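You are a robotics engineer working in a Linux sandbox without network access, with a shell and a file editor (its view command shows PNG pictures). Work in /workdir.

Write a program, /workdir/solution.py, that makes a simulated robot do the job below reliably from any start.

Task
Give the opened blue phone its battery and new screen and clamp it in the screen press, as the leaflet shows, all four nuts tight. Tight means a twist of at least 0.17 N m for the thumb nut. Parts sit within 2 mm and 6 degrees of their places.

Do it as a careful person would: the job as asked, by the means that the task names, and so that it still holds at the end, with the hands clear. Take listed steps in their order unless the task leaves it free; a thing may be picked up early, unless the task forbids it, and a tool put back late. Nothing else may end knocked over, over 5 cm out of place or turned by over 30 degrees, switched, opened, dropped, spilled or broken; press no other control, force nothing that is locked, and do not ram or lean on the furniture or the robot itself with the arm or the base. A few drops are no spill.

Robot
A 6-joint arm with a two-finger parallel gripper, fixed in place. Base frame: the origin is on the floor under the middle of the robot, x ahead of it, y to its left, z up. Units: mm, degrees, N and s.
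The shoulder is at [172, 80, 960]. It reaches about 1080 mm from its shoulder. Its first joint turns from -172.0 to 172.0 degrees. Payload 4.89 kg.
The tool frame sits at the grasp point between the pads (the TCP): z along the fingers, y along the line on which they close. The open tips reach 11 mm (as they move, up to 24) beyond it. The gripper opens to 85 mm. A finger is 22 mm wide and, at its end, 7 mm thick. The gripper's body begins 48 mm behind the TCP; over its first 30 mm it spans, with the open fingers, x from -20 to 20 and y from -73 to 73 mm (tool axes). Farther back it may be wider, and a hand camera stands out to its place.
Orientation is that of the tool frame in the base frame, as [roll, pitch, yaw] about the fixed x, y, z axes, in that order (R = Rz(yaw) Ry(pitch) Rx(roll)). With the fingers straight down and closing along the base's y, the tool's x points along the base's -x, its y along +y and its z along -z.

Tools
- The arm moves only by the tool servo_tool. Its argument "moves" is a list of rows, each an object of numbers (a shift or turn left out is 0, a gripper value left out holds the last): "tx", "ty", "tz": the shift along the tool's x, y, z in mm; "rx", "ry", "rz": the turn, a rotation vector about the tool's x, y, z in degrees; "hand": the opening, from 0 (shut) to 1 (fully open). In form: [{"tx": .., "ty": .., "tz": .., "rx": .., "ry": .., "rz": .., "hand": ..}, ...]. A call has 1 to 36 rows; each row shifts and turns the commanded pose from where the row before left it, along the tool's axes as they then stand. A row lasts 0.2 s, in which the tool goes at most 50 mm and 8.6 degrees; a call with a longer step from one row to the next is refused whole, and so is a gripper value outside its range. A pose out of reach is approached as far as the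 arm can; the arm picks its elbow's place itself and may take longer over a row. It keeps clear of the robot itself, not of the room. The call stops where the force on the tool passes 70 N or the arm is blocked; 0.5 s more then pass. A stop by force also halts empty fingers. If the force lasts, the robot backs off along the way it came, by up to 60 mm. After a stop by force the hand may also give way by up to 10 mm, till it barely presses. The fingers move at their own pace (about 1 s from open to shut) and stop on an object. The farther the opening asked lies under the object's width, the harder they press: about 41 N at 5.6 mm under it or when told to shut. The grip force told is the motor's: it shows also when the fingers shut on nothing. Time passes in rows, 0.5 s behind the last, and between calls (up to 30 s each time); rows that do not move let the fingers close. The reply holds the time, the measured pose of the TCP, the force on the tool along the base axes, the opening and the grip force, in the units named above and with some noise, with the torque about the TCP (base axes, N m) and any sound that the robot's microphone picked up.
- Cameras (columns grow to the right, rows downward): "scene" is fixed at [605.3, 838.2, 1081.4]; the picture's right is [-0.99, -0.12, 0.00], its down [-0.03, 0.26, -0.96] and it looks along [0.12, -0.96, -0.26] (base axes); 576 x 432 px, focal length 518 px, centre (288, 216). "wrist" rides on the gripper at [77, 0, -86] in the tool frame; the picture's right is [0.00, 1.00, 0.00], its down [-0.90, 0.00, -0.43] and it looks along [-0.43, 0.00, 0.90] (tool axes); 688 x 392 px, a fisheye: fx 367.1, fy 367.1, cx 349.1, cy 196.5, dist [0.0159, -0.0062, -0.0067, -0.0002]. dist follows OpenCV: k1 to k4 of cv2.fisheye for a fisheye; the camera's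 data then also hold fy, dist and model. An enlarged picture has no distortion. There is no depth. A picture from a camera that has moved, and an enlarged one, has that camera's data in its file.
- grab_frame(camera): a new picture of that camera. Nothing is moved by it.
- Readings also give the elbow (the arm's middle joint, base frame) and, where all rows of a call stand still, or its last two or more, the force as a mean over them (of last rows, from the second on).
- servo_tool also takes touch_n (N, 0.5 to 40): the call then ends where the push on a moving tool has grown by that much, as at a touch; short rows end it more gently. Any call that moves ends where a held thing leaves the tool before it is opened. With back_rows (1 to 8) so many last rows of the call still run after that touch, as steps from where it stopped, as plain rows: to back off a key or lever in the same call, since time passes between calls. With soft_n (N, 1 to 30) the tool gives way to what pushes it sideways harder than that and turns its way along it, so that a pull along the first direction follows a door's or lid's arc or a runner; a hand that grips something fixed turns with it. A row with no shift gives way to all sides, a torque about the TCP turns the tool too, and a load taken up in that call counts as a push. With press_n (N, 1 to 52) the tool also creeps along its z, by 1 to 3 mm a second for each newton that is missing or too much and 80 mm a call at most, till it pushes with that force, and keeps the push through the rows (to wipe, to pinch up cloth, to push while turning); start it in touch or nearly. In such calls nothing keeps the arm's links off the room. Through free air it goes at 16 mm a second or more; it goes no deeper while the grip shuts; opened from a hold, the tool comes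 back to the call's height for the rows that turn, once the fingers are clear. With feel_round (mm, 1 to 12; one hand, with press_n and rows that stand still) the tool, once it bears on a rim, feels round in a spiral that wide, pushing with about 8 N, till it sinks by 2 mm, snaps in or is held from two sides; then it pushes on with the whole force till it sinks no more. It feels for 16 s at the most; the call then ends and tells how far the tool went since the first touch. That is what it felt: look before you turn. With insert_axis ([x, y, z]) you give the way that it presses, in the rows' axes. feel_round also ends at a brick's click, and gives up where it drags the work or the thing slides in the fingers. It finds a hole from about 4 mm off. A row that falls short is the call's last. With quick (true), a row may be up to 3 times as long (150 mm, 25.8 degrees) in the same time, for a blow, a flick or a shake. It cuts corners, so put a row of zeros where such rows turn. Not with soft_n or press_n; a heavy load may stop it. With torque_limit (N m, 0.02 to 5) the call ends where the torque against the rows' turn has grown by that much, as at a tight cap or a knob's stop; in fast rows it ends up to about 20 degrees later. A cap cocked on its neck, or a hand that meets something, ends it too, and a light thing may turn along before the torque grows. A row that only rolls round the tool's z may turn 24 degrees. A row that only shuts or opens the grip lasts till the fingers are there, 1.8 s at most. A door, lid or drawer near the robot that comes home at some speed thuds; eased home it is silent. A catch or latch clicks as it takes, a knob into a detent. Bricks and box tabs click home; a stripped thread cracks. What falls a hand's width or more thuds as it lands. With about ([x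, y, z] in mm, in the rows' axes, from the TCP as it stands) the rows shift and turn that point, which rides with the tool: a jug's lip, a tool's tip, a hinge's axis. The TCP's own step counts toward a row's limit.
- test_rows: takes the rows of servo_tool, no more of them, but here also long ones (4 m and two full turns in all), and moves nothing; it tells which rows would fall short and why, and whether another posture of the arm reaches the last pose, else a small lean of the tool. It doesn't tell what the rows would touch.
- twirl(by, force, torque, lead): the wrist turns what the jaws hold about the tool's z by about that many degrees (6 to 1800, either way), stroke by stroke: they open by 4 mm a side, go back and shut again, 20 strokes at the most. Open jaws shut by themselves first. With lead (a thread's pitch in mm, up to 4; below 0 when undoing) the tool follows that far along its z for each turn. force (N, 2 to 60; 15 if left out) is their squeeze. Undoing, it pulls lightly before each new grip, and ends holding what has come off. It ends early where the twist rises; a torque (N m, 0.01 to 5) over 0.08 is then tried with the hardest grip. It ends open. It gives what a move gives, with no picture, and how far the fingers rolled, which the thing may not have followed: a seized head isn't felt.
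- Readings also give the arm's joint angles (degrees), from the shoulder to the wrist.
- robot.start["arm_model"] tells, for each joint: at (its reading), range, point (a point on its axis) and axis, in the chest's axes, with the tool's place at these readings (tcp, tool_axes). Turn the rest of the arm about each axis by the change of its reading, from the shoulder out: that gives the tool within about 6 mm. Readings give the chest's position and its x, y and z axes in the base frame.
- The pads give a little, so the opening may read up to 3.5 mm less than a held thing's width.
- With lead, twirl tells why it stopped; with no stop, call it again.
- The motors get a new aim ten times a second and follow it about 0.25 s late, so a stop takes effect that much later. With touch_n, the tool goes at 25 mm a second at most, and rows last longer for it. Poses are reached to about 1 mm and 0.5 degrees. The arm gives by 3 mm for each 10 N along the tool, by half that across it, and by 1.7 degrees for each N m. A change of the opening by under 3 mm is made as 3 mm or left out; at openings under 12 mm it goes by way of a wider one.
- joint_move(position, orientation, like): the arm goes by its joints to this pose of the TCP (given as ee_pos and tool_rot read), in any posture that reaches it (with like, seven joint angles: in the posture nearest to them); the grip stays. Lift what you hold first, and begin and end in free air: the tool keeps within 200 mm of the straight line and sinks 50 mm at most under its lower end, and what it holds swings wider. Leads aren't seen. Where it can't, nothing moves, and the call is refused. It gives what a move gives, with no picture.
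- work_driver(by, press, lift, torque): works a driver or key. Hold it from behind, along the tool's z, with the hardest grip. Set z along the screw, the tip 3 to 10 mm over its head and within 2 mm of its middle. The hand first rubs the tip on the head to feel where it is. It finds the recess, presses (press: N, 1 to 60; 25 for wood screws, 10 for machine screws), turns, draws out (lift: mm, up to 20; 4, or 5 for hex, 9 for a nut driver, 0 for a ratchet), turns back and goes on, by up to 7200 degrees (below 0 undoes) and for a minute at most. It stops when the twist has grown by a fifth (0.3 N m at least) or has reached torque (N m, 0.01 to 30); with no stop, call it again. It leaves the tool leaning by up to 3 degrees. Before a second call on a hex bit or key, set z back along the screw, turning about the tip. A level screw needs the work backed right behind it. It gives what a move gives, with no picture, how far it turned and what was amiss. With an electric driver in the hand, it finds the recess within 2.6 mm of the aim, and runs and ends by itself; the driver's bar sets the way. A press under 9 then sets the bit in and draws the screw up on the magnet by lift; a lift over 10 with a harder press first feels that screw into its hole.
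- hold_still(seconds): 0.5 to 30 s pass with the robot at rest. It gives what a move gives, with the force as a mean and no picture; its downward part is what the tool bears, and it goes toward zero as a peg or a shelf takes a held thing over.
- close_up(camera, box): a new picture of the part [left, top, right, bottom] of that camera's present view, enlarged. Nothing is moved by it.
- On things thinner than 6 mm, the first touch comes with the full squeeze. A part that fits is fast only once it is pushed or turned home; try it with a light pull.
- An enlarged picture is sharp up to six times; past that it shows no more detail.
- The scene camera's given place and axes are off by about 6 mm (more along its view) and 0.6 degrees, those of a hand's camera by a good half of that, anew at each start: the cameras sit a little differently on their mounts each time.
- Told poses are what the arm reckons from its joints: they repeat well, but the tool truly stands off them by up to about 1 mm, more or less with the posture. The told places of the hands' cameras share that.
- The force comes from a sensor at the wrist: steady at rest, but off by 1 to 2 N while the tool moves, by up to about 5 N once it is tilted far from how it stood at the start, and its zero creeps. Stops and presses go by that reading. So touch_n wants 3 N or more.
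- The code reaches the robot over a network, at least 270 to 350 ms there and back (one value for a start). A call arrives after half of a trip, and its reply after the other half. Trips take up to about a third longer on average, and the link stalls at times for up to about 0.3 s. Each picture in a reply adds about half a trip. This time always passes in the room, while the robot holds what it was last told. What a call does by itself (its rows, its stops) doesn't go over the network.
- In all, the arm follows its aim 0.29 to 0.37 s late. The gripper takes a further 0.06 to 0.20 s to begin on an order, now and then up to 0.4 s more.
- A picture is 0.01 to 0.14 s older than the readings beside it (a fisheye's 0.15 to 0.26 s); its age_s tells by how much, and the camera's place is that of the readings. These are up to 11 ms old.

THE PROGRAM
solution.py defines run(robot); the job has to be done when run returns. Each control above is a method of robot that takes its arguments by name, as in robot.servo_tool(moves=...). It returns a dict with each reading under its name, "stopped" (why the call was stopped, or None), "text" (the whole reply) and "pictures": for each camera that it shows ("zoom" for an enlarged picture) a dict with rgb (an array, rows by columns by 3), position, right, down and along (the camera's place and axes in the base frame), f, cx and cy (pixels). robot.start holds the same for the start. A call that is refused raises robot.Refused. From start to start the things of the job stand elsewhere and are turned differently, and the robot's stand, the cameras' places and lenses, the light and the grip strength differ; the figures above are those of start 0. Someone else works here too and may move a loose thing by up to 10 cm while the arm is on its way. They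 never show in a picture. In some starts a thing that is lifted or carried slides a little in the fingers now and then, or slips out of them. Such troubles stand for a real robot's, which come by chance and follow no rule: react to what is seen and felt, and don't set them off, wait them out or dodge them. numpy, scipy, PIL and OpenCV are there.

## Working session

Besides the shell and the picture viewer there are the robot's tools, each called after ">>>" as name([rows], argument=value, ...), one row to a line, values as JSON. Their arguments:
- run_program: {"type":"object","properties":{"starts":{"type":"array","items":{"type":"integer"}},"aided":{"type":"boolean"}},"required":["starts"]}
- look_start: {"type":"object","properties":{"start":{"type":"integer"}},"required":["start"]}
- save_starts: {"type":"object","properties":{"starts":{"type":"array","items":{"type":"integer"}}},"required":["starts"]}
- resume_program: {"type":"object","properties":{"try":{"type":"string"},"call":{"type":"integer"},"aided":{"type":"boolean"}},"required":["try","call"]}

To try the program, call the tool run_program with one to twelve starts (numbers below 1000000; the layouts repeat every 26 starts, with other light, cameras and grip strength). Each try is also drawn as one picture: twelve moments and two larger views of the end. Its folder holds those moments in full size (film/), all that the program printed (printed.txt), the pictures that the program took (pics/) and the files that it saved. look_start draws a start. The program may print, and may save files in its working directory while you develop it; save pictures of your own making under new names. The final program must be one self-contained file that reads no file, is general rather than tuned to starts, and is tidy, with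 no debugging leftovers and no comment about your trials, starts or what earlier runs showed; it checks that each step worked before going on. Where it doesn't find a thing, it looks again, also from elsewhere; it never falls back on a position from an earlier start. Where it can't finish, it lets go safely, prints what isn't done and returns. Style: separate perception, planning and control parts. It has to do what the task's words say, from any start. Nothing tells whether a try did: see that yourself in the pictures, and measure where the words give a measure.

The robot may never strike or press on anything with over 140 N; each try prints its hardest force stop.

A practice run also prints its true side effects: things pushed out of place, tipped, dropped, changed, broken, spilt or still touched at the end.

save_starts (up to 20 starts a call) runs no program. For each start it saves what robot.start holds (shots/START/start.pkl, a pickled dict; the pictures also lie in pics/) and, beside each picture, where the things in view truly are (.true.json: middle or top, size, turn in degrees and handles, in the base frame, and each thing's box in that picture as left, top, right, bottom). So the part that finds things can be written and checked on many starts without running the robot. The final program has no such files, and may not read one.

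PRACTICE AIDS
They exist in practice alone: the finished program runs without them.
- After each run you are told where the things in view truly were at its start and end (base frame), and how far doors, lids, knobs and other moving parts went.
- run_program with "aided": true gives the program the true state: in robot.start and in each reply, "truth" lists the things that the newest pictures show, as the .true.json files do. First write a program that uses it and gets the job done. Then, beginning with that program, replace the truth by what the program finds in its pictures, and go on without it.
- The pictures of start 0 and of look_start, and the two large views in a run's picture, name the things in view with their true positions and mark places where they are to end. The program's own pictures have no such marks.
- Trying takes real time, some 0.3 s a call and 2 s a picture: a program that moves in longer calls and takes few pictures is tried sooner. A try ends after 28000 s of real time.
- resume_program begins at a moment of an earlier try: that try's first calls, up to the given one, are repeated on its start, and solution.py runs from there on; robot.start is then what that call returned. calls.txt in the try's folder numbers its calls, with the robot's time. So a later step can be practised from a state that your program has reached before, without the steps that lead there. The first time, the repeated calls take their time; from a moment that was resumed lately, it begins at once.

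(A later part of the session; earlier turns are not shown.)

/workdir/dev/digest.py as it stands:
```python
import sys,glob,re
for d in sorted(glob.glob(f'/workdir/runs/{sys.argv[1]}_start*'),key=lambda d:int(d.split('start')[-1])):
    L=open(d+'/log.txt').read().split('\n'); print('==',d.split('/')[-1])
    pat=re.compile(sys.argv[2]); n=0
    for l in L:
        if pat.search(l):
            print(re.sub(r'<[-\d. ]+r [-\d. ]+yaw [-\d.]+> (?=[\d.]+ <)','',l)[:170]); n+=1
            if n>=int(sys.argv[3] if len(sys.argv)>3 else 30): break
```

>>> run_program(starts=[65,67,68,69,71,72,73,75,77,29,31,36], aided=true)

```text
start 65: the program ran to its end; ended at 2344 s after 945 calls; force stops 0; side effects: none; picture: runs/029_start65/film.png
truly, at the start (base frame, mm): press base middle [808.0, -216.0, 775.0], turned 67.0 degrees; end stop middle [633.0, -201.0, 757.0], turned -35.0 degrees; end stop middle [631.0, -310.0, 757.0], turned -179.0 degrees; thick pad middle [831.0, -76.0, 746.0], turned -88.0 degrees; top pad middle [612.0, -95.0, 746.0], turned -91.0 degrees; opened phone middle [828.0, 10.0, 746.0], turned -93.0 degrees; flat battery middle [669.0, 136.0, 756.0], turned -95.0 degrees; new screen middle [661.0, 50.0, 755.0], turned -95.0 degrees; press plate middle [1017.0, 86.0, 746.0], turned 67.0 degrees; clamp bar middle [664.0, -463.0, 747.0], turned -79.0 degrees; clamp bar middle [876.0, -361.0, 747.0], turned -179.0 degrees; thumb nut middle [898.0, -489.0, 749.0], turned 112.0 degrees; thumb nut middle [780.0, -396.0, 749.0], turned 81.0 degrees; thumb nut middle [821.0, -531.0, 749.0], turned 151.0 degrees; thumb nut middle [602.0, -491.0, 749.0], turned -78.0 degrees
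truly, at the end (base frame, mm): press base middle [817.0, -208.0, 775.0], turned 74.0 degrees; end stop middle [879.0, -226.0, 771.0], turned -106.0 degrees; end stop middle [754.0, -189.0, 771.0], turned 74.0 degrees; thick pad middle [816.0, -208.0, 760.0], turned -106.0 degrees; top pad middle [817.0, -208.0, 777.0], turned -106.0 degrees; opened phone middle [818.0, -208.0, 768.0], turned 74.0 degrees; press plate middle [816.0, -208.0, 785.0], turned -106.0 degrees; clamp bar middle [786.0, -199.0, 794.0], turned -106.0 degrees; clamp bar middle [847.0, -218.0, 794.0], turned 74.0 degrees; thumb nut middle [860.0, -174.0, 806.0], turned 174.0 degrees; thumb nut middle [835.0, -260.0, 806.0], turned -157.0 degrees; thumb nut middle [773.0, -242.0, 806.0], turned -142.0 degrees; thumb nut middle [799.0, -156.0, 806.0], turned 22.0 degrees; leaflet middle [1076.0, -215.0, 875.0], turned -91.0 degrees; parts board middle [664.0, 88.0, 748.0], turned -95.0 degrees

start 67: the program ran to its end; ended at 1816 s after 743 calls; force stops 0; side effects: none; picture: runs/029_start67/film.png
truly, at the start (base frame, mm): press base middle [858.0, -194.0, 775.0], turned -88.0 degrees; end stop middle [922.0, -386.0, 757.0], turned 44.0 degrees; end stop middle [680.0, -458.0, 757.0], turned 41.0 degrees; thick pad middle [843.0, -76.0, 746.0], turned -91.0 degrees; top pad middle [671.0, -162.0, 746.0], turned -89.0 degrees; opened phone middle [859.0, 30.0, 746.0], turned -77.0 degrees; flat battery middle [673.0, 99.0, 756.0], turned -84.0 degrees; new screen middle [682.0, 13.0, 755.0], turned -84.0 degrees; press plate middle [1003.0, 96.0, 746.0], turned -84.0 degrees; clamp bar middle [732.0, -367.0, 747.0], turned 36.0 degrees; clamp bar middle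 [683.0, -534.0, 747.0], turned 163.0 degrees; thumb nut middle [648.0, -342.0, 749.0], turned 101.0 degrees; thumb nut middle [673.0, -298.0, 749.0], turned -85.0 degrees; thumb nut middle [964.0, -320.0, 749.0], turned -25.0 degrees; thumb nut middle [956.0, -449.0, 749.0], turned 2.0 degrees; parts board middle [678.0, 51.0, 748.0], turned -84.0 degrees
truly, at the end (base frame, mm): press base middle [858.0, -194.0, 775.0], turned -88.0 degrees; end stop middle [923.0, -191.0, 771.0], turned -88.0 degrees; end stop middle [793.0, -197.0, 771.0], turned 93.0 degrees; thick pad middle [858.0, -194.0, 760.0], turned -88.0 degrees; top pad middle [858.0, -194.0, 777.0], turned -88.0 degrees; opened phone middle [858.0, -194.0, 768.0], turned -88.0 degrees; press plate middle [858.0, -194.0, 785.0], turned -88.0 degrees; clamp bar middle [889.0, -193.0, 794.0], turned -88.0 degrees; clamp bar middle [825.0, -196.0, 794.0], turned 92.0 degrees; thumb nut middle [891.0, -238.0, 806.0], turned 160.0 degrees; thumb nut middle [824.0, -150.0, 806.0], turned -19.0 degrees; thumb nut middle [888.0, -148.0, 806.0], turned 40.0 degrees; thumb nut middle [827.0, -240.0, 806.0], turned 42.0 degrees; leaflet middle [1143.0, -211.0, 875.0], turned -94.0 degrees; parts board middle [678.0, 51.0, 748.0], turned -84.0 degrees

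start 68: the program ran to its end; ended at 1692 s after 670 calls; force stops 0; side effects: none; picture: runs/029_start68/film.png
truly, at the start (base frame, mm): press base middle [763.0, -96.0, 775.0], turned -96.0 degrees; end stop middle [927.0, -131.0, 757.0], turned 28.0 degrees; end stop middle [652.0, -246.0, 757.0], turned 145.0 degrees; thick pad middle [855.0, 31.0, 746.0], turned -101.0 degrees; top pad middle [777.0, -287.0, 746.0], turned -152.0 degrees; opened phone middle [815.0, 122.0, 746.0], turned 92.0 degrees; flat battery middle [659.0, 191.0, 756.0], turned -108.0 degrees; new screen middle [633.0, 109.0, 755.0], turned -108.0 degrees; press plate middle [935.0, 235.0, 746.0], turned -91.0 degrees; clamp bar middle [611.0, -391.0, 747.0], turned 68.0 degrees; clamp bar middle [974.0, -406.0, 747.0], turned 136.0 degrees; thumb nut middle [889.0, -422.0, 749.0], turned 13.0 degrees; thumb nut middle [680.0, -410.0, 749.0], turned 156.0 degrees; thumb nut middle [580.0, -236.0, 749.0], turned 144.0 degrees; thumb nut middle [604.0, -88.0, 749.0], turned 172.0 degrees
truly, at the end (base frame, mm): press base middle [763.0, -96.0, 775.0], turned -96.0 degrees; end stop middle [828.0, -102.0, 771.0], turned -96.0 degrees; end stop middle [698.0, -89.0, 771.0], turned 84.0 degrees; thick pad middle [764.0, -95.0, 760.0], turned -96.0 degrees; top pad middle [764.0, -96.0, 777.0], turned -96.0 degrees; opened phone middle [763.0, -96.0, 768.0], turned -96.0 degrees; press plate middle [763.0, -96.0, 785.0], turned -96.0 degrees; clamp bar middle [795.0, -100.0, 794.0], turned 84.0 degrees; clamp bar middle [731.0, -93.0, 794.0], turned 84.0 degrees; thumb nut middle [727.0, -137.0, 806.0], turned 89.0 degrees; thumb nut middle [800.0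, -54.0, 806.0], turned -131.0 degrees; thumb nut middle [736.0, -48.0, 806.0], turned -118.0 degrees; thumb nut middle [791.0, -144.0, 806.0], turned -132.0 degrees; parts board middle [644.0, 145.0, 748.0], turned -108.0 degrees; leaflet middle [1108.0, -130.0, 875.0], turned -94.0 degrees

start 69: the program ran to its end; ended at 2643 s after 1008 calls; force stops 0; side effects: none; picture: runs/029_start69/film.png
truly, at the start (base frame, mm): press base middle [840.0, 104.0, 775.0], turned 92.0 degrees; end stop middle [735.0, -138.0, 757.0], turned 151.0 degrees; end stop middle [754.0, -231.0, 757.0], turned 66.0 degrees; thick pad middle [878.0, 225.0, 746.0], turned -86.0 degrees; top pad middle [626.0, 185.0, 746.0], turned -87.0 degrees; opened phone middle [793.0, 314.0, 746.0], turned -89.0 degrees; flat battery middle [626.0, 416.0, 756.0], turned -92.0 degrees; new screen middle [623.0, 330.0, 755.0], turned -92.0 degrees; press plate middle [847.0, 406.0, 746.0], turned -80.0 degrees; clamp bar middle [891.0, -203.0, 747.0], turned -127.0 degrees; clamp bar middle [608.0, -199.0, 747.0], turned 37.0 degrees; thumb nut middle [720.0, 242.0, 749.0], turned 76.0 degrees; thumb nut middle [598.0, -43.0, 749.0], turned 11.0 degrees; thumb nut middle [683.0, 32.0, 749.0], turned -76.0 degrees; thumb nut middle [697.0, 90.0, 749.0], turned 88.0 degrees; parts board middle [624.0, 368.0, 748.0], turned -92.0 degrees
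truly, at the end (base frame, mm): press base middle [841.0, 104.0, 775.0], turned 93.0 degrees; end stop middle [906.0, 107.0, 771.0], turned -87.0 degrees; end stop middle [776.0, 101.0, 771.0], turned 93.0 degrees; thick pad middle [841.0, 104.0, 760.0], turned 93.0 degrees; top pad middle [841.0, 104.0, 777.0], turned -87.0 degrees; opened phone middle [841.0, 103.0, 768.0], turned 93.0 degrees; press plate middle [840.0, 103.0, 785.0], turned -87.0 degrees; clamp bar middle [873.0, 105.0, 794.0], turned 93.0 degrees; clamp bar middle [809.0, 102.0, 794.0], turned -87.0 degrees; thumb nut middle [871.0, 150.0, 806.0], turned 133.0 degrees; thumb nut middle [807.0, 147.0, 806.0], turned 103.0 degrees; thumb nut middle [875.0, 60.0, 806.0], turned 106.0 degrees; thumb nut middle [811.0, 57.0, 806.0], turned -168.0 degrees; leaflet middle [1061.0, 217.0, 875.0], turned -91.0 degrees; parts board middle [624.0, 368.0, 748.0], turned -92.0 degrees; burnt heater middle [845.0, 535.0, 780.0], turned -90.0 degrees

start 71: the program ran to its end; ended at 3096 s after 1158 calls; force stops 0; side effects: none; picture: runs/029_start71/film.png
truly, at the start (base frame, mm): press base middle [872.0, -153.0, 775.0], turned 89.0 degrees; end stop middle [964.0, -379.0, 757.0], turned 117.0 degrees; end stop middle [619.0, -340.0, 757.0], turned -1.0 degrees; thick pad middle [716.0, -166.0, 746.0], turned -177.0 degrees; top pad middle [670.0, -44.0, 746.0], turned -94.0 degrees; opened phone middle [943.0, 6.0, 746.0], turned 70.0 degrees; flat battery middle [700.0, 146.0, 756.0], turned -91.0 degrees; new screen middle [698.0, 60.0, 755.0], turned -91.0 degrees; press plate middle [899.0, 154.0, 746.0], turned -114.0 degrees; clamp bar middle [809.0, -332.0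, 747.0], turned 103.0 degrees; clamp bar middle [694.0, -469.0, 747.0], turned -153.0 degrees; thumb nut middle [802.0, -421.0, 749.0], turned 169.0 degrees; thumb nut middle [940.0, -255.0, 749.0], turned 143.0 degrees; thumb nut middle [639.0, -139.0, 749.0], turned 172.0 degrees; thumb nut middle [703.0, -341.0, 749.0], turned -69.0 degrees; parts board middle [699.0, 98.0, 748.0], turned -91.0 degrees
truly, at the end (base frame, mm): press base middle [872.0, -153.0, 775.0], turned 89.0 degrees; end stop middle [807.0, -153.0, 771.0], turned 89.0 degrees; end stop middle [938.0, -154.0, 771.0], turned -91.0 degrees; thick pad middle [873.0, -153.0, 760.0], turned -91.0 degrees; top pad middle [873.0, -153.0, 777.0], turned -91.0 degrees; opened phone middle [873.0, -153.0, 768.0], turned 89.0 degrees; press plate middle [872.0, -154.0, 785.0], turned -91.0 degrees; clamp bar middle [904.0, -154.0, 794.0], turned 89.0 degrees; clamp bar middle [840.0, -154.0, 794.0], turned -90.0 degrees; thumb nut middle [840.0, -198.0, 806.0], turned -143.0 degrees; thumb nut middle [905.0, -109.0, 806.0], turned -7.0 degrees; thumb nut middle [841.0, -108.0, 806.0], turned -127.0 degrees; thumb nut middle [904.0, -199.0, 806.0], turned 101.0 degrees; leaflet middle [1149.0, -176.0, 875.0], turned -88.0 degrees; parts board middle [699.0, 98.0, 748.0], turned -91.0 degrees; burnt heater middle [895.0, 285.0, 780.0], turned -90.0 degrees

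start 72: the program ran to its end; ended at 1857 s after 745 calls; force stops 0; side effects: none; picture: runs/029_start72/film.png
truly, at the start (base frame, mm): press base middle [809.0, -109.0, 775.0], turned -84.0 degrees; end stop middle [713.0, -403.0, 757.0], turned 76.0 degrees; end stop middle [634.0, -365.0, 757.0], turned 72.0 degrees; thick pad middle [848.0, 21.0, 746.0], turned -88.0 degrees; top pad middle [604.0, -96.0, 746.0], turned -58.0 degrees; opened phone middle [817.0, 104.0, 746.0], turned -97.0 degrees; flat battery middle [642.0, 188.0, 756.0], turned -95.0 degrees; new screen middle [634.0, 102.0, 755.0], turned -95.0 degrees; press plate middle [880.0, 218.0, 746.0], turned -65.0 degrees; clamp bar middle [858.0, -374.0, 747.0], turned -83.0 degrees; clamp bar middle [684.0, -252.0, 747.0], turned 3.0 degrees; thumb nut middle [654.0, 11.0, 749.0], turned -21.0 degrees; thumb nut middle [761.0, -325.0, 749.0], turned 108.0 degrees; thumb nut middle [594.0, -252.0, 749.0], turned -127.0 degrees; thumb nut middle [940.0, -328.0, 749.0], turned 157.0 degrees; parts board middle [638.0, 140.0, 748.0], turned -95.0 degrees
truly, at the end (base frame, mm): press base middle [809.0, -109.0, 775.0], turned -84.0 degrees; end stop middle [874.0, -102.0, 771.0], turned -84.0 degrees; end stop middle [745.0, -116.0, 771.0], turned 96.0 degrees; thick pad middle [810.0, -109.0, 760.0], turned -84.0 degrees; top pad middle [809.0, -109.0, 777.0], turned -84.0 degrees; opened phone middle [810.0, -109.0, 768.0], turned -84.0 degrees; press plate middle [810.0, -109.0, 785.0], turned -84.0 degrees; clamp bar middle [777.0, -112.0, 794.0], turned -84.0 degrees; clamp bar middle [841.0, -106.0, 794.0], turned -84.0 degrees; thumb nut middle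 [773.0, -67.0, 806.0], turned 30.0 degrees; thumb nut middle [837.0, -61.0, 806.0], turned 166.0 degrees; thumb nut middle [846.0, -150.0, 806.0], turned -75.0 degrees; thumb nut middle [782.0, -157.0, 806.0], turned -135.0 degrees; leaflet middle [1088.0, -77.0, 875.0], turned -89.0 degrees; parts board middle [638.0, 140.0, 748.0], turned -95.0 degrees

start 73: the program ran to its end; ended at 1848 s after 752 calls; force stops 0; side effects: none; picture: runs/029_start73/film.png
truly, at the start (base frame, mm): press base middle [792.0, -256.0, 775.0], turned -91.0 degrees; end stop middle [808.0, -441.0, 757.0], turned -101.0 degrees; end stop middle [884.0, -524.0, 757.0], turned 101.0 degrees; thick pad middle [727.0, -130.0, 746.0], turned 104.0 degrees; top pad middle [591.0, -216.0, 746.0], turned -157.0 degrees; opened phone middle [830.0, -37.0, 746.0], turned -90.0 degrees; flat battery middle [673.0, 87.0, 756.0], turned -99.0 degrees; new screen middle [659.0, 2.0, 755.0], turned -99.0 degrees; press plate middle [849.0, 73.0, 746.0], turned 125.0 degrees; clamp bar middle [722.0, -490.0, 747.0], turned 106.0 degrees; clamp bar middle [659.0, -374.0, 747.0], turned -147.0 degrees; thumb nut middle [745.0, -361.0, 749.0], turned -20.0 degrees; thumb nut middle [832.0, -580.0, 749.0], turned -166.0 degrees; thumb nut middle [946.0, -361.0, 749.0], turned -128.0 degrees; thumb nut middle [613.0, -458.0, 749.0], turned 139.0 degrees; parts board middle [665.0, 40.0, 748.0], turned -99.0 degrees
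truly, at the end (base frame, mm): press base middle [792.0, -256.0, 775.0], turned -91.0 degrees; end stop middle [727.0, -255.0, 771.0], turned 89.0 degrees; end stop middle [857.0, -257.0, 771.0], turned -91.0 degrees; thick pad middle [792.0, -256.0, 760.0], turned 89.0 degrees; top pad middle [792.0, -257.0, 777.0], turned -91.0 degrees; opened phone middle [793.0, -256.0, 768.0], turned -91.0 degrees; press plate middle [793.0, -256.0, 785.0], turned 89.0 degrees; clamp bar middle [760.0, -256.0, 794.0], turned 89.0 degrees; clamp bar middle [824.0, -257.0, 794.0], turned 89.0 degrees; thumb nut middle [761.0, -210.0, 806.0], turned 66.0 degrees; thumb nut middle [759.0, -300.0, 806.0], turned -113.0 degrees; thumb nut middle [825.0, -211.0, 806.0], turned -81.0 degrees; thumb nut middle [823.0, -301.0, 806.0], turned -143.0 degrees; leaflet middle [1107.0, -269.0, 875.0], turned -94.0 degrees; parts board middle [665.0, 40.0, 748.0], turned -99.0 degrees

start 75: the program ran to its end; ended at 4555 s after 1585 calls; force stops 0; side effects: none; picture: runs/029_start75/film.png
truly, at the start (base frame, mm): press base middle [819.0, -148.0, 775.0], turned -93.0 degrees; end stop middle [787.0, -360.0, 757.0], turned 168.0 degrees; end stop middle [906.0, -407.0, 757.0], turned 91.0 degrees; thick pad middle [898.0, -28.0, 746.0], turned -88.0 degrees; top pad middle [706.0, -15.0, 746.0], turned -102.0 degrees; opened phone middle [867.0, 68.0, 746.0], turned -91.0 degrees; flat battery middle [687.0, 184.0, 756.0], turned -83.0 degrees; new screen middle [697.0, 99.0, 755.0], turned -83.0 degrees; press plate middle [947.0, 157.0, 746.0], turned -85.0 degrees; clamp bar middle [614.0, -327.0, 747.0], turned -96.0 degrees; clamp bar middle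 [654.0, -479.0, 747.0], turned 109.0 degrees; thumb nut middle [964.0, -463.0, 749.0], turned -52.0 degrees; thumb nut middle [674.0, -193.0, 749.0], turned -99.0 degrees; thumb nut middle [859.0, -291.0, 749.0], turned -115.0 degrees; thumb nut middle [762.0, -433.0, 749.0], turned 114.0 degrees; parts board middle [692.0, 136.0, 748.0], turned -83.0 degrees
truly, at the end (base frame, mm): press base middle [819.0, -148.0, 775.0], turned -93.0 degrees; end stop middle [754.0, -145.0, 771.0], turned 87.0 degrees; end stop middle [884.0, -152.0, 771.0], turned -93.0 degrees; thick pad middle [819.0, -149.0, 760.0], turned -93.0 degrees; top pad middle [819.0, -148.0, 777.0], turned -94.0 degrees; opened phone middle [819.0, -149.0, 768.0], turned -93.0 degrees; press plate middle [819.0, -149.0, 785.0], turned -94.0 degrees; clamp bar middle [850.0, -151.0, 794.0], turned -93.0 degrees; clamp bar middle [786.0, -147.0, 794.0], turned 87.0 degrees; thumb nut middle [790.0, -102.0, 806.0], turned -114.0 degrees; thumb nut middle [848.0, -195.0, 806.0], turned 163.0 degrees; thumb nut middle [784.0, -191.0, 806.0], turned 16.0 degrees; thumb nut middle [854.0, -105.0, 806.0], turned -160.0 degrees; leaflet middle [1134.0, -195.0, 875.0], turned -98.0 degrees; parts board middle [692.0, 136.0, 748.0], turned -83.0 degrees

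start 77: the program ran to its end; ended at 2234 s after 868 calls; force stops 0; side effects: none; picture: runs/029_start77/film.png
truly, at the start (base frame, mm): press base middle [841.0, -48.0, 775.0], turned -98.0 degrees; end stop middle [643.0, -116.0, 757.0], turned -179.0 degrees; end stop middle [813.0, -274.0, 757.0], turned -90.0 degrees; thick pad middle [880.0, 73.0, 746.0], turned -90.0 degrees; top pad middle [732.0, 92.0, 746.0], turned -90.0 degrees; opened phone middle [958.0, 160.0, 746.0], turned -82.0 degrees; flat battery middle [688.0, 277.0, 756.0], turned -89.0 degrees; new screen middle [689.0, 191.0, 755.0], turned -89.0 degrees; press plate middle [931.0, 255.0, 746.0], turned -92.0 degrees; clamp bar middle [733.0, -377.0, 747.0], turned 139.0 degrees; clamp bar middle [1015.0, -137.0, 747.0], turned -67.0 degrees; thumb nut middle [930.0, -168.0, 749.0], turned 130.0 degrees; thumb nut middle [625.0, 50.0, 749.0], turned 152.0 degrees; thumb nut middle [870.0, -293.0, 749.0], turned 1.0 degrees; thumb nut middle [739.0, -165.0, 749.0], turned 122.0 degrees; parts board middle [689.0, 229.0, 748.0], turned -89.0 degrees
truly, at the end (base frame, mm): press base middle [841.0, -48.0, 775.0], turned -98.0 degrees; end stop middle [777.0, -39.0, 771.0], turned 82.0 degrees; end stop middle [906.0, -57.0, 771.0], turned -98.0 degrees; thick pad middle [841.0, -48.0, 760.0], turned -98.0 degrees; top pad middle [842.0, -48.0, 777.0], turned -98.0 degrees; opened phone middle [842.0, -48.0, 768.0], turned -98.0 degrees; press plate middle [842.0, -48.0, 785.0], turned -98.0 degrees; clamp bar middle [873.0, -53.0, 794.0], turned 82.0 degrees; clamp bar middle [810.0, -43.0, 794.0], turned -98.0 degrees; thumb nut middle [803.0,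 -88.0, 806.0], turned -15.0 degrees; thumb nut middle [866.0, -97.0, 806.0], turned -178.0 degrees; thumb nut middle [879.0, -8.0, 806.0], turned 90.0 degrees; thumb nut middle [816.0, 1.0, 806.0], turned -150.0 degrees; leaflet middle [1173.0, -110.0, 875.0], turned -85.0 degrees; parts board middle [689.0, 229.0, 748.0], turned -89.0 degrees

start 29: the program ran to its end; ended at 1950 s after 758 calls; force stops 0; side effects: none; picture: runs/029_start29/film.png
truly, at the start (base frame, mm): press base middle [819.0, 96.0, 775.0], turned -78.0 degrees; end stop middle [640.0, 99.0, 757.0], turned -11.0 degrees; end stop middle [803.0, -185.0, 757.0], turned 115.0 degrees; thick pad middle [816.0, 223.0, 746.0], turned -90.0 degrees; top pad middle [629.0, 182.0, 746.0], turned -87.0 degrees; opened phone middle [815.0, 303.0, 746.0], turned 94.0 degrees; flat battery middle [653.0, 430.0, 756.0], turned -90.0 degrees; new screen middle [653.0, 344.0, 755.0], turned -90.0 degrees; press plate middle [827.0, 437.0, 746.0], turned 75.0 degrees; clamp bar middle [645.0, 29.0, 747.0], turned -26.0 degrees; clamp bar middle [886.0, -54.0, 747.0], turned -11.0 degrees; thumb nut middle [769.0, -72.0, 749.0], turned 129.0 degrees; thumb nut middle [899.0, -127.0, 749.0], turned 124.0 degrees; thumb nut middle [699.0, -99.0, 749.0], turned 143.0 degrees; thumb nut middle [910.0, -204.0, 749.0], turned -25.0 degrees; parts board middle [653.0, 382.0, 748.0], turned -90.0 degrees
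truly, at the end (base frame, mm): press base middle [819.0, 96.0, 775.0], turned -79.0 degrees; end stop middle [756.0, 83.0, 771.0], turned 101.0 degrees; end stop middle [883.0, 109.0, 771.0], turned -79.0 degrees; thick pad middle [820.0, 95.0, 760.0], turned -78.0 degrees; top pad middle [820.0, 95.0, 777.0], turned -79.0 degrees; opened phone middle [819.0, 95.0, 768.0], turned -79.0 degrees; press plate middle [819.0, 96.0, 785.0], turned 102.0 degrees; clamp bar middle [851.0, 102.0, 794.0], turned -78.0 degrees; clamp bar middle [788.0, 90.0, 794.0], turned -78.0 degrees; thumb nut middle [779.0, 134.0, 806.0], turned -168.0 degrees; thumb nut middle [842.0, 146.0, 806.0], turned -173.0 degrees; thumb nut middle [860.0, 58.0, 806.0], turned -145.0 degrees; thumb nut middle [797.0, 45.0, 806.0], turned 37.0 degrees; leaflet middle [1111.0, 26.0, 875.0], turned -94.0 degrees; parts board middle [653.0, 382.0, 748.0], turned -90.0 degrees

start 31: the program ran to its end; ended at 1681 s after 705 calls; force stops 0; side effects: none; picture: runs/029_start31/film.png
truly, at the start (base frame, mm): press base middle [816.0, -100.0, 775.0], turned -91.0 degrees; end stop middle [622.0, -301.0, 757.0], turned 54.0 degrees; end stop middle [819.0, -435.0, 757.0], turned -16.0 degrees; thick pad middle [876.0, 21.0, 746.0], turned -83.0 degrees; top pad middle [627.0, -75.0, 746.0], turned -9.0 degrees; opened phone middle [835.0, 122.0, 746.0], turned -84.0 degrees; flat battery middle [640.0, 217.0, 756.0], turned -76.0 degrees; new screen middle [660.0, 134.0, 755.0], turned -76.0 degrees; press plate middle [903.0, 226.0, 746.0], turned -105.0 degrees; clamp bar middle [650.0, -202.0, 747.0], turned -33.0 degrees; clamp bar middle [919.0, -415.0,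 747.0], turned -65.0 degrees; thumb nut middle [825.0, -303.0, 749.0], turned -138.0 degrees; thumb nut middle [700.0, -272.0, 749.0], turned -35.0 degrees; thumb nut middle [820.0, -231.0, 749.0], turned 47.0 degrees; thumb nut middle [824.0, -360.0, 749.0], turned 148.0 degrees
truly, at the end (base frame, mm): press base middle [816.0, -100.0, 775.0], turned -91.0 degrees; end stop middle [751.0, -99.0, 771.0], turned 89.0 degrees; end stop middle [881.0, -101.0, 771.0], turned -91.0 degrees; thick pad middle [817.0, -100.0, 760.0], turned -91.0 degrees; top pad middle [816.0, -100.0, 777.0], turned 89.0 degrees; opened phone middle [816.0, -100.0, 768.0], turned -91.0 degrees; press plate middle [816.0, -100.0, 785.0], turned -91.0 degrees; clamp bar middle [847.0, -101.0, 794.0], turned -91.0 degrees; clamp bar middle [783.0, -100.0, 794.0], turned -91.0 degrees; thumb nut middle [849.0, -55.0, 806.0], turned -38.0 degrees; thumb nut middle [847.0, -145.0, 806.0], turned 38.0 degrees; thumb nut middle [785.0, -54.0, 806.0], turned -171.0 degrees; thumb nut middle [783.0, -144.0, 806.0], turned -139.0 degrees; leaflet middle [1109.0, -92.0, 875.0], turned -100.0 degrees; parts board middle [651.0, 171.0, 748.0], turned -76.0 degrees

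start 36: the program ran to its end; ended at 1838 s after 694 calls; force stops 0; side effects: none; picture: runs/029_start36/film.png
truly, at the start (base frame, mm): press base middle [865.0, -84.0, 775.0], turned -81.0 degrees; end stop middle [647.0, -225.0, 757.0], turned 46.0 degrees; end stop middle [944.0, -326.0, 757.0], turned 50.0 degrees; thick pad middle [886.0, 52.0, 746.0], turned 92.0 degrees; top pad middle [666.0, 55.0, 746.0], turned -63.0 degrees; opened phone middle [913.0, 155.0, 746.0], turned -86.0 degrees; flat battery middle [709.0, 294.0, 756.0], turned -101.0 degrees; new screen middle [693.0, 210.0, 755.0], turned -101.0 degrees; press plate middle [933.0, 272.0, 746.0], turned -118.0 degrees; clamp bar middle [762.0, -244.0, 747.0], turned 164.0 degrees; clamp bar middle [790.0, -334.0, 747.0], turned 6.0 degrees; thumb nut middle [798.0, 122.0, 749.0], turned -105.0 degrees; thumb nut middle [790.0, 65.0, 749.0], turned 2.0 degrees; thumb nut middle [665.0, -76.0, 749.0], turned -151.0 degrees; thumb nut middle [960.0, -195.0, 749.0], turned 55.0 degrees
truly, at the end (base frame, mm): press base middle [865.0, -84.0, 775.0], turned -81.0 degrees; end stop middle [801.0, -95.0, 771.0], turned 100.0 degrees; end stop middle [930.0, -73.0, 771.0], turned -80.0 degrees; thick pad middle [866.0, -84.0, 760.0], turned 99.0 degrees; top pad middle [865.0, -84.0, 777.0], turned -80.0 degrees; opened phone middle [865.0, -84.0, 768.0], turned -81.0 degrees; press plate middle [866.0, -84.0, 785.0], turned -80.0 degrees; clamp bar middle [898.0, -79.0, 794.0], turned 99.0 degrees; clamp bar middle [834.0, -90.0, 794.0], turned -80.0 degrees; thumb nut middle [889.0, -34.0, 806.0], turned -72.0 degrees; thumb nut middle [826.0, -45.0,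 806.0], turned 36.0 degrees; thumb nut middle [904.0, -123.0, 806.0], turned -86.0 degrees; thumb nut middle [841.0, -134.0, 806.0], turned 119.0 degrees; leaflet middle [1146.0, -127.0, 875.0], turned -103.0 degrees
```

```bash
cd /workdir; grep -c INJECT runs/029_start*/log.txt | tr '\n' ' '; echo; python dev/digest.py 029 'TROUBLE|plan shove|plan drag|plan hook|Stopped|clamped|END|torque grew|in place|Traceback' 80 | grep -v "slipped out" | cut -c1-140
```

```text
runs/029_start29/log.txt:11 runs/029_start31/log.txt:9 runs/029_start36/log.txt:7 runs/029_start65/log.txt:6 runs/029_start67/log.txt:9 runs/029_start68/log.txt:7 runs/029_start69/log.txt:12 runs/029_start71/log.txt:11 runs/029_start72/log.txt:9 runs/029_start73/log.txt:9 runs/029_start75/log.txt:12 runs/029_start77/log.txt:12 
== 029_start29
The phone is clamped in the press.
[1950s] END real 2831.47 cpu 301.53 at 02:11:16
== 029_start31
The phone is clamped in the press.
[1681s] END real 2463.45 cpu 170.06 at 02:04:25
== 029_start36
The phone is clamped in the press.
[1838s] END real 2581.81 cpu 228.62 at 02:06:47
== 029_start65
[505s] TROUBLE Trouble('the new screen is not between the fingers')
[645s] TROUBLE Trouble('the press plate is no longer under the hand')
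[767s] plan hook <978.39 108.46 770.86 r -5.1 175.9 yaw -176.67> (3.3333525886884163, array([ 0., -4.,  0.])) <1013.27 25.28 751.06 r 0.0 0.
[834s] plan hook <967.42 -15.30 770.36 r 2.7 -180.0 yaw -178.30> (1.6984803892200973, array([0., 0., 0.])) <1018.04 55.94 751.06 r -0.0 -0.0
[1334s] TROUBLE Trouble('the nut is no longer on its stud')
[1581s] TROUBLE Trouble('the thumb nut met something over its seat')
[1652s] TROUBLE Trouble('the thumb nut met something over its seat')
[1725s] TROUBLE Trouble('the thumb nut met something over its seat')
The phone is clamped in the press.
[2344s] END real 3189.27 cpu 258.21 at 02:16:31
== 029_start67
The phone is clamped in the press.
[1816s] END real 2571.29 cpu 218.14 at 02:06:58
== 029_start68
[306s] TROUBLE Trouble('the end stop is no longer under the hand')
The phone is clamped in the press.
[1692s] END real 2461.62 cpu 198.67 at 02:05:08
== 029_start69
The phone is clamped in the press.
[2643s] END real 3393.22 cpu 372.33 at 02:20:15
== 029_start71
The phone is clamped in the press.
[3095s] END real 3656.83 cpu 401.35 at 02:25:02
== 029_start72
[215s] TROUBLE Trouble('the end stop is no longer under the hand')
The phone is clamped in the press.
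[1857s] END real 2657.38 cpu 281.35 at 02:07:38
== 029_start73
[795s] TROUBLE Trouble('no new screen was found')
The phone is clamped in the press.
[1848s] END real 2658.58 cpu 259.27 at 02:07:40
== 029_start75
[1809s] TROUBLE Trouble('the top pad is not where it was')
[2414s] plan shove thumb nut [<714.19 -290.04 766.39 r 155.9 90.0 yaw 60.00>, <679.55 -270.04 766.39 r 155.9 90.0 yaw 60.00>]
[2472s] plan shove thumb nut [<651.70 -283.87 766.39 r 23.5 178.5 yaw 165.00>, <662.05 -245.23 766.39 r 23.5 178.5 yaw 165.00>]
[3313s] TROUBLE Trouble('the thumb nut is not where it was')
[3644s] TROUBLE Trouble('the thumb nut is not where it was')
The phone is clamped in the press.
[4555s] END real 4989.63 cpu 788.43 at 02:46:53
== 029_start77
[1157s] TROUBLE Trouble('the top pad is not where it was')
The phone is clamped in the press.
[2234s] END real 3017.92 cpu 340.65 at 02:14:01
```

```bash
cd /workdir; f() { awk -v a=$2 -v b=$3 '{t=substr($1,2)+0} t>=a && t<=b' runs/$1/log.txt; }; f 029_start65 1280 1900 | grep -v "  views\|stroke" | cut -c1-210 | head -120
```

```text
[1282s] stock [('thumb nut', 1.01, array([ 897., -490.,  757.])), ('thumb nut', 1.01, array([ 820., -530.,  757.])), ('thumb nut', 0.95, array([ 800., -329.,  757.]))]
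[1300s] located thumb nut [ 800.39 -329.03  763.06] 35 [(1.02, <800.48 -328.32 757.06 r 0.0 0.0 yaw 0.00>, 0), (1.02, <800.48 -328.32 757.06 r -0.0 -0.0 yaw -180.00>, 0)]
[1300s] plan fit thumb nut (-59.999999999999986, array([0., 0., 0.])) [ 0.    0.   13.72] 8 0
[1310s] v154 see thumb nut <800.53 -328.42 757.10 r 0.0 0.0 yaw 0.00> 0.91 <0.05 -0.10 0.04 r 0.0 0.0 yaw -0.00>
[1315s] gripped 24.1 36.4 [-1.1  0.5 -1.5]
[1318s] v155 see thumb nut <819.73 -270.09 837.54 r -0.3 -0.2 yaw 36.65> 0.9 <0.07 0.07 0.04 r -0.1 -0.0 yaw 0.00>
[1318s] v155 see press base <808.86 -215.52 756.31 r 0.0 0.0 yaw 66.71> 0.84 <1.08 -0.70 -0.17 r 0.0 0.0 yaw 0.03>
[1320s] v156 see thumb nut <820.73 -269.51 828.26 r -0.3 -0.3 yaw 36.62> 0.91 <-0.01 -0.01 0.02 r -0.0 -0.0 yaw 0.00>
[1320s] v156 see press base <808.89 -215.39 756.18 r 0.0 0.0 yaw 66.69> 0.84 <0.14 0.02 -0.13 r 0.0 0.0 yaw -0.02>
[1325s]   ! stopped in row 4: the force on the tool changed by as much as was asked; the commanded pose now lies on the row's line, as far along as the tool got
[1325s] down <0.03 -0.75 -1.08 r -0.1 -0.0 yaw -0.01> [-2.4 -0.4 -2.6]
[1334s] TROUBLE Trouble('the nut is no longer on its stud')
[1357s] stock [('thumb nut', 0.99, array([ 897., -488.,  757.])), ('thumb nut', 0.95, array([ 820., -531.,  757.])), ('thumb nut', 0.83, array([ 799., -264.,  757.]))]
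[1376s] located thumb nut [ 799.38 -263.63  763.06] 35 [(0.82, <796.12 -262.06 767.87 r 0.0 0.0 yaw 102.59>, 0), (0.82, <796.12 -262.06 767.87 r 0.0 0.0 yaw -77.41>, 0)]
[1376s]   planned 164 True 12.96
[1376s] plan rescue thumb nut w 24.0 bite 2.8 slack 4 (62.589125205583294, array([  0., -40.,   0.])) (-30.00000000000003, array([  0., -38.,   0.])) <760.48 -343.10 757.06 r -0.0 0.0 yaw 10.00> 0
[1413s] gripped 23.1 36.6 [-1.5  0.2  0.5]
[1428s]   ! stopped in row 9: the force on the tool changed by as much as was asked; the commanded pose now lies on the row's line, as far along as the tool got
[1428s] set down <2.66 -0.04 2.79 r 0.3 -0.6 yaw 0.08> [-0.5  1.9 -1.6]
[1448s] located thumb nut [ 760.48 -343.1   763.06] 35 [(0.79, <760.27 -342.48 743.10 r -71.7 165.0 yaw -133.01>, 180), (0.79, <760.27 -342.48 743.09 r -164.9 -71.7 yaw 46.99>, 180)]
[1448s]   planned 167 True 0.7
[1448s] plan rescue thumb nut w 24.0 bite 5.5 slack 8 (-83.02390637423036, array([ -0.05, -24.  ,   0.  ])) (-150.0, array([-0., 59.,  0.])) <752.76 -364.37 754.52 r 16.7 94.8 yaw 120.00> 90
[1466s] gripped 23.1 36.7 [ 0.1  0.9 -1.8]
[1480s]   ! stopped in row 6: the force on the tool changed by as much as was asked; the commanded pose now lies on the row's line, as far along as the tool got
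[1480s] set down <0.09 0.21 -0.29 r 0.2 0.2 yaw -0.05> [-0.3  1.6  0.8]
[1504s] located thumb nut [ 748.3  -366.95  763.06] 35 [(0.9, <751.48 -364.79 755.06 r -70.6 59.2 yaw -60.18>, 91), (0.9, <751.48 -364.79 755.06 r 71.5 85.4 yaw 119.82>, 91)]
[1504s]   planned 170 True 0.53
[1504s] plan rescue thumb nut w 24.0 bite 10 slack 8 (30.02509261297831, array([ 0.06, 32.  , -0.  ])) (-30.00000000000003, array([  0., -38.,   0.])) <754.15 -355.75 757.06 r 0.0 0.0 yaw -100.00> 0
[1526s] gripped 23.1 36.6 [ 0.4  0.  -3. ]
[1540s]   ! stopped in row 7: the force on the tool changed by as much as was asked; the commanded pose now lies on the row's line, as far along as the tool got
[1540s] set down <0.81 -0.31 0.58 r -0.2 -0.3 yaw -0.08> [-0.6  1.1 -0.7]
[1560s] located thumb nut [ 754.15 -355.75  763.06] 35 [(1.06, <750.46 -353.55 757.06 r 0.0 0.0 yaw -1.82>, 0), (1.06, <750.45 -353.54 757.06 r 0.0 0.0 yaw 178.18>, 0)]
[1560s] plan fit thumb nut (-30.00000000000003, array([0., 0., 0.])) [ 0.    0.   13.72] 8 0
[1571s] v174 see thumb nut <750.52 -353.93 757.11 r 0.0 0.0 yaw -1.82> 0.89 <0.08 -0.38 0.05 r 0.0 0.0 yaw -0.00>
[1576s] gripped 23.1 36.4 [-1.   0.  -1.7]
[1579s] v175 see thumb nut <820.56 -268.84 836.76 r -0.0 -0.1 yaw 6.60> 0.9 <-0.03 0.09 -0.04 r 0.0 0.1 yaw 0.00>
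[1579s] v175 see press base <809.30 -215.12 756.03 r 0.0 0.0 yaw 66.89> 0.81 <0.41 -0.27 -0.15 r 0.0 0.0 yaw 0.20>
[1581s]   ! stopped in row 4: the force on the tool changed by as much as was asked; the commanded pose now lies on the row's line, as far along as the tool got
[1581s] TROUBLE Trouble('the thumb nut met something over its seat')
[1591s]   ! stopped in row 6: the force on the tool changed by as much as was asked; the commanded pose now lies on the row's line, as far along as the tool got
[1591s] set down <-0.32 0.39 -0.59 r -0.0 0.0 yaw -0.10> [-1.  -0.1 -1.5]
[1612s] stock [('thumb nut', 0.97, array([ 820., -531.,  757.])), ('thumb nut', 0.97, array([ 897., -488.,  757.])), ('thumb nut', 0.95, array([ 789., -332.,  757.]))]
[1631s] located thumb nut [ 788.5  -331.57  763.06] 35 [(1.07, <788.59 -331.51 757.06 r -0.0 -0.0 yaw -180.00>, 0), (1.07, <788.59 -331.51 757.06 r 0.0 0.0 yaw 0.00>, 0)]
[1631s] plan fit thumb nut (150.0, array([0., 0., 0.])) [ 0.    0.   13.72] 8 0
[1642s] v184 see thumb nut <788.44 -331.64 757.07 r -0.0 -0.0 yaw -180.00> 0.91 <0.14 0.12 0.02 r 0.0 0.0 yaw -0.00>
[1647s] gripped 23.1 36.7 [-0.5  0.  -2.1]
[1650s] v185 see thumb nut <821.52 -269.13 837.35 r -0.2 -0.4 yaw -173.31> 0.88 <-0.46 0.09 0.07 r 0.0 0.0 yaw 0.00>
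[1650s] v185 see press base <809.30 -215.17 756.00 r 0.0 0.0 yaw 66.91> 0.78 <-0.04 -0.02 -0.03 r 0.0 0.0 yaw 0.01>
[1652s]   ! stopped in row 4: the force on the tool changed by as much as was asked; the commanded pose now lies on the row's line, as far along as the tool got
[1652s] TROUBLE Trouble('the thumb nut met something over its seat')
[1662s]   ! stopped in row 6: the force on the tool changed by as much as was asked; the commanded pose now lies on the row's line, as far along as the tool got
[1662s] set down <-0.29 -0.14 0.33 r -0.0 -0.1 yaw -0.10> [-0.9  0.1 -1.7]
[1683s] stock [('thumb nut', 1.0, array([ 897., -489.,  757.])), ('thumb nut', 0.99, array([ 820., -530.,  757.])), ('thumb nut', 0.96, array([ 788., -332.,  757.]))]
[1702s] located thumb nut [ 787.85 -331.91  763.06] 35 [(1.05, <788.03 -331.54 757.06 r -0.0 -0.0 yaw -180.00>, 0), (1.05, <788.03 -331.54 757.06 r 0.0 0.0 yaw 0.00>, 0)]
[1702s] plan fit thumb nut (150.0, array([0., 0., 0.])) [ 0.    0.   13.72] 8 0
[1713s] v194 see thumb nut <788.12 -331.81 757.09 r -0.0 -0.0 yaw -180.00> 0.9 <-0.09 0.27 0.03 r 0.0 0.0 yaw 0.00>
[1720s] gripped 23.5 37.0 [-0.9 -0.2 -1.2]
[1723s] v195 see thumb nut <818.26 -273.08 838.18 r -0.8 -0.8 yaw -173.06> 0.66 <1.12 -0.22 -0.11 r -0.0 -0.1 yaw 0.00>
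[1723s] v195 see thumb nut <818.10 -272.55 838.21 r -0.8 -0.8 yaw -173.06> 0.83 <1.22 -0.77 -0.08 r -0.0 -0.1 yaw 0.00>
[1723s] v195 see press base <809.34 -211.01 756.00 r 0.0 0.0 yaw 68.08> 0.32 <3.84 1.59 -0.00 r 0.0 0.0 yaw 1.17>
[1723s] v195 see press base <813.84 -208.42 756.09 r 0.0 0.0 yaw 72.14> 0.65 <7.99 -1.53 0.08 r 0.0 0.0 yaw 5.23>
[1725s]   ! stopped in row 3: the force on the tool changed by as much as was asked; the commanded pose now lies on the row's line, as far along as the tool got
[1725s] TROUBLE Trouble('the thumb nut met something over its seat')
[1734s]   ! stopped in row 5: the force on the tool changed by as much as was asked; the commanded pose now lies on the row's line, as far along as the tool got
[1734s] set down <-0.18 -0.12 -2.03 r -0.0 0.1 yaw 0.20> [-0.7 -0.3 -0.8]
[1756s] stock [('thumb nut', 0.96, array([ 897., -489.,  757.])), ('thumb nut', 0.95, array([ 833., -332.,  757.])), ('thumb nut', 0.95, array([ 820., -531.,  757.]))]
[1775s] located thumb nut [ 832.66 -332.02  763.06] 35 [(1.07, <832.78 -331.86 757.06 r 0.0 0.0 yaw 0.00>, 0), (1.06, <832.77 -331.85 757.06 r -0.0 -0.0 yaw -180.00>, 0)]
[1775s] plan fit thumb nut (-30.00000000000003, array([0., 0., 0.])) [ 0.    0.   13.72] 8 0
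[1786s] v204 see thumb nut <832.80 -331.86 757.07 r 0.0 0.0 yaw 0.00> 0.91 <0.02 -0.00 0.01 r 0.0 0.0 yaw -0.00>
[1790s] gripped 23.5 37.0 [-0.6  0.4 -0.9]
[1793s] v205 see thumb nut <830.06 -260.57 837.30 r -0.0 0.1 yaw 12.14> 0.89 <0.36 -0.03 0.04 r -0.0 -0.1 yaw 0.00>
[1793s] v205 see press base <816.27 -207.00 756.12 r 0.0 0.0 yaw 72.89> 0.88 <2.10 -1.87 0.03 r 0.0 0.0 yaw 0.75>
[1795s] v206 see thumb nut <833.85 -259.36 828.42 r -0.0 0.1 yaw 12.63> 0.89 <-0.01 0.01 0.01 r -0.0 0.0 yaw -0.00>
[1795s] v206 see press base <816.26 -207.14 756.11 r 0.0 0.0 yaw 72.88> 0.84 <-0.13 -0.03 -0.01 r 0.0 0.0 yaw -0.01>
[1799s]   ! stopped in row 4: the force on the tool changed by as much as was asked; the commanded pose now lies on the row's line, as far along as the tool got
[1799s] down <0.24 -0.69 -0.91 r 0.0 -0.0 yaw 0.28> [-0.9 -0.5 -0.6]
[1878s] v207 see press base <814.77 -207.78 756.21 r 0.0 0.0 yaw 72.93> 0.67 <-1.05 1.23 0.11 r 0.0 0.0 yaw 0.05>
[1878s] v207 see thumb nut <832.56 -260.24 814.01 r 0.1 0.1 yaw 12.93> 0.82 <0.39 -0.14 0.80 r 0.1 0.1 yaw 0.00>
[1878s] placed thumb nut <0.39 -0.14 0.80 r 0.1 0.1 yaw 0.00> 0.82
[1878s] v207 see thumb nut <832.21 -260.26 813.21 r 0.0 0.0 yaw 12.93> 0.79 <0.04 -0.08 0.00 r 0.0 0.0 yaw 0.00>
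[1886s] v208 see thumb nut <820.33 -530.90 757.08 r 0.0 0.0 yaw 0.00> 0.89 <0.49 0.37 0.02 r 0.0 0.0 yaw 0.00>
[1886s] free <-0.29 0.21 0.88 r 0.4 0.2 yaw 0.00> 0.9 1.02
[1886s] plan park thumb nut (-45.00000000000002, array([ 0., -4.,  0.])) [-1.17  1.17 13.72] 8 0 <777.09 -510.08 757.06 r 0.0 0.0 yaw -0.50>
[1893s] v209 see thumb nut <820.26 -530.82 757.11 r 0.0 0.0 yaw 0.00> 0.88 <-0.07 0.08 0.03 r 0.0 0.0 yaw 0.00>
[1898s] gripped 23.1 37.0 [-0.8 -0.2 -0.8]
```

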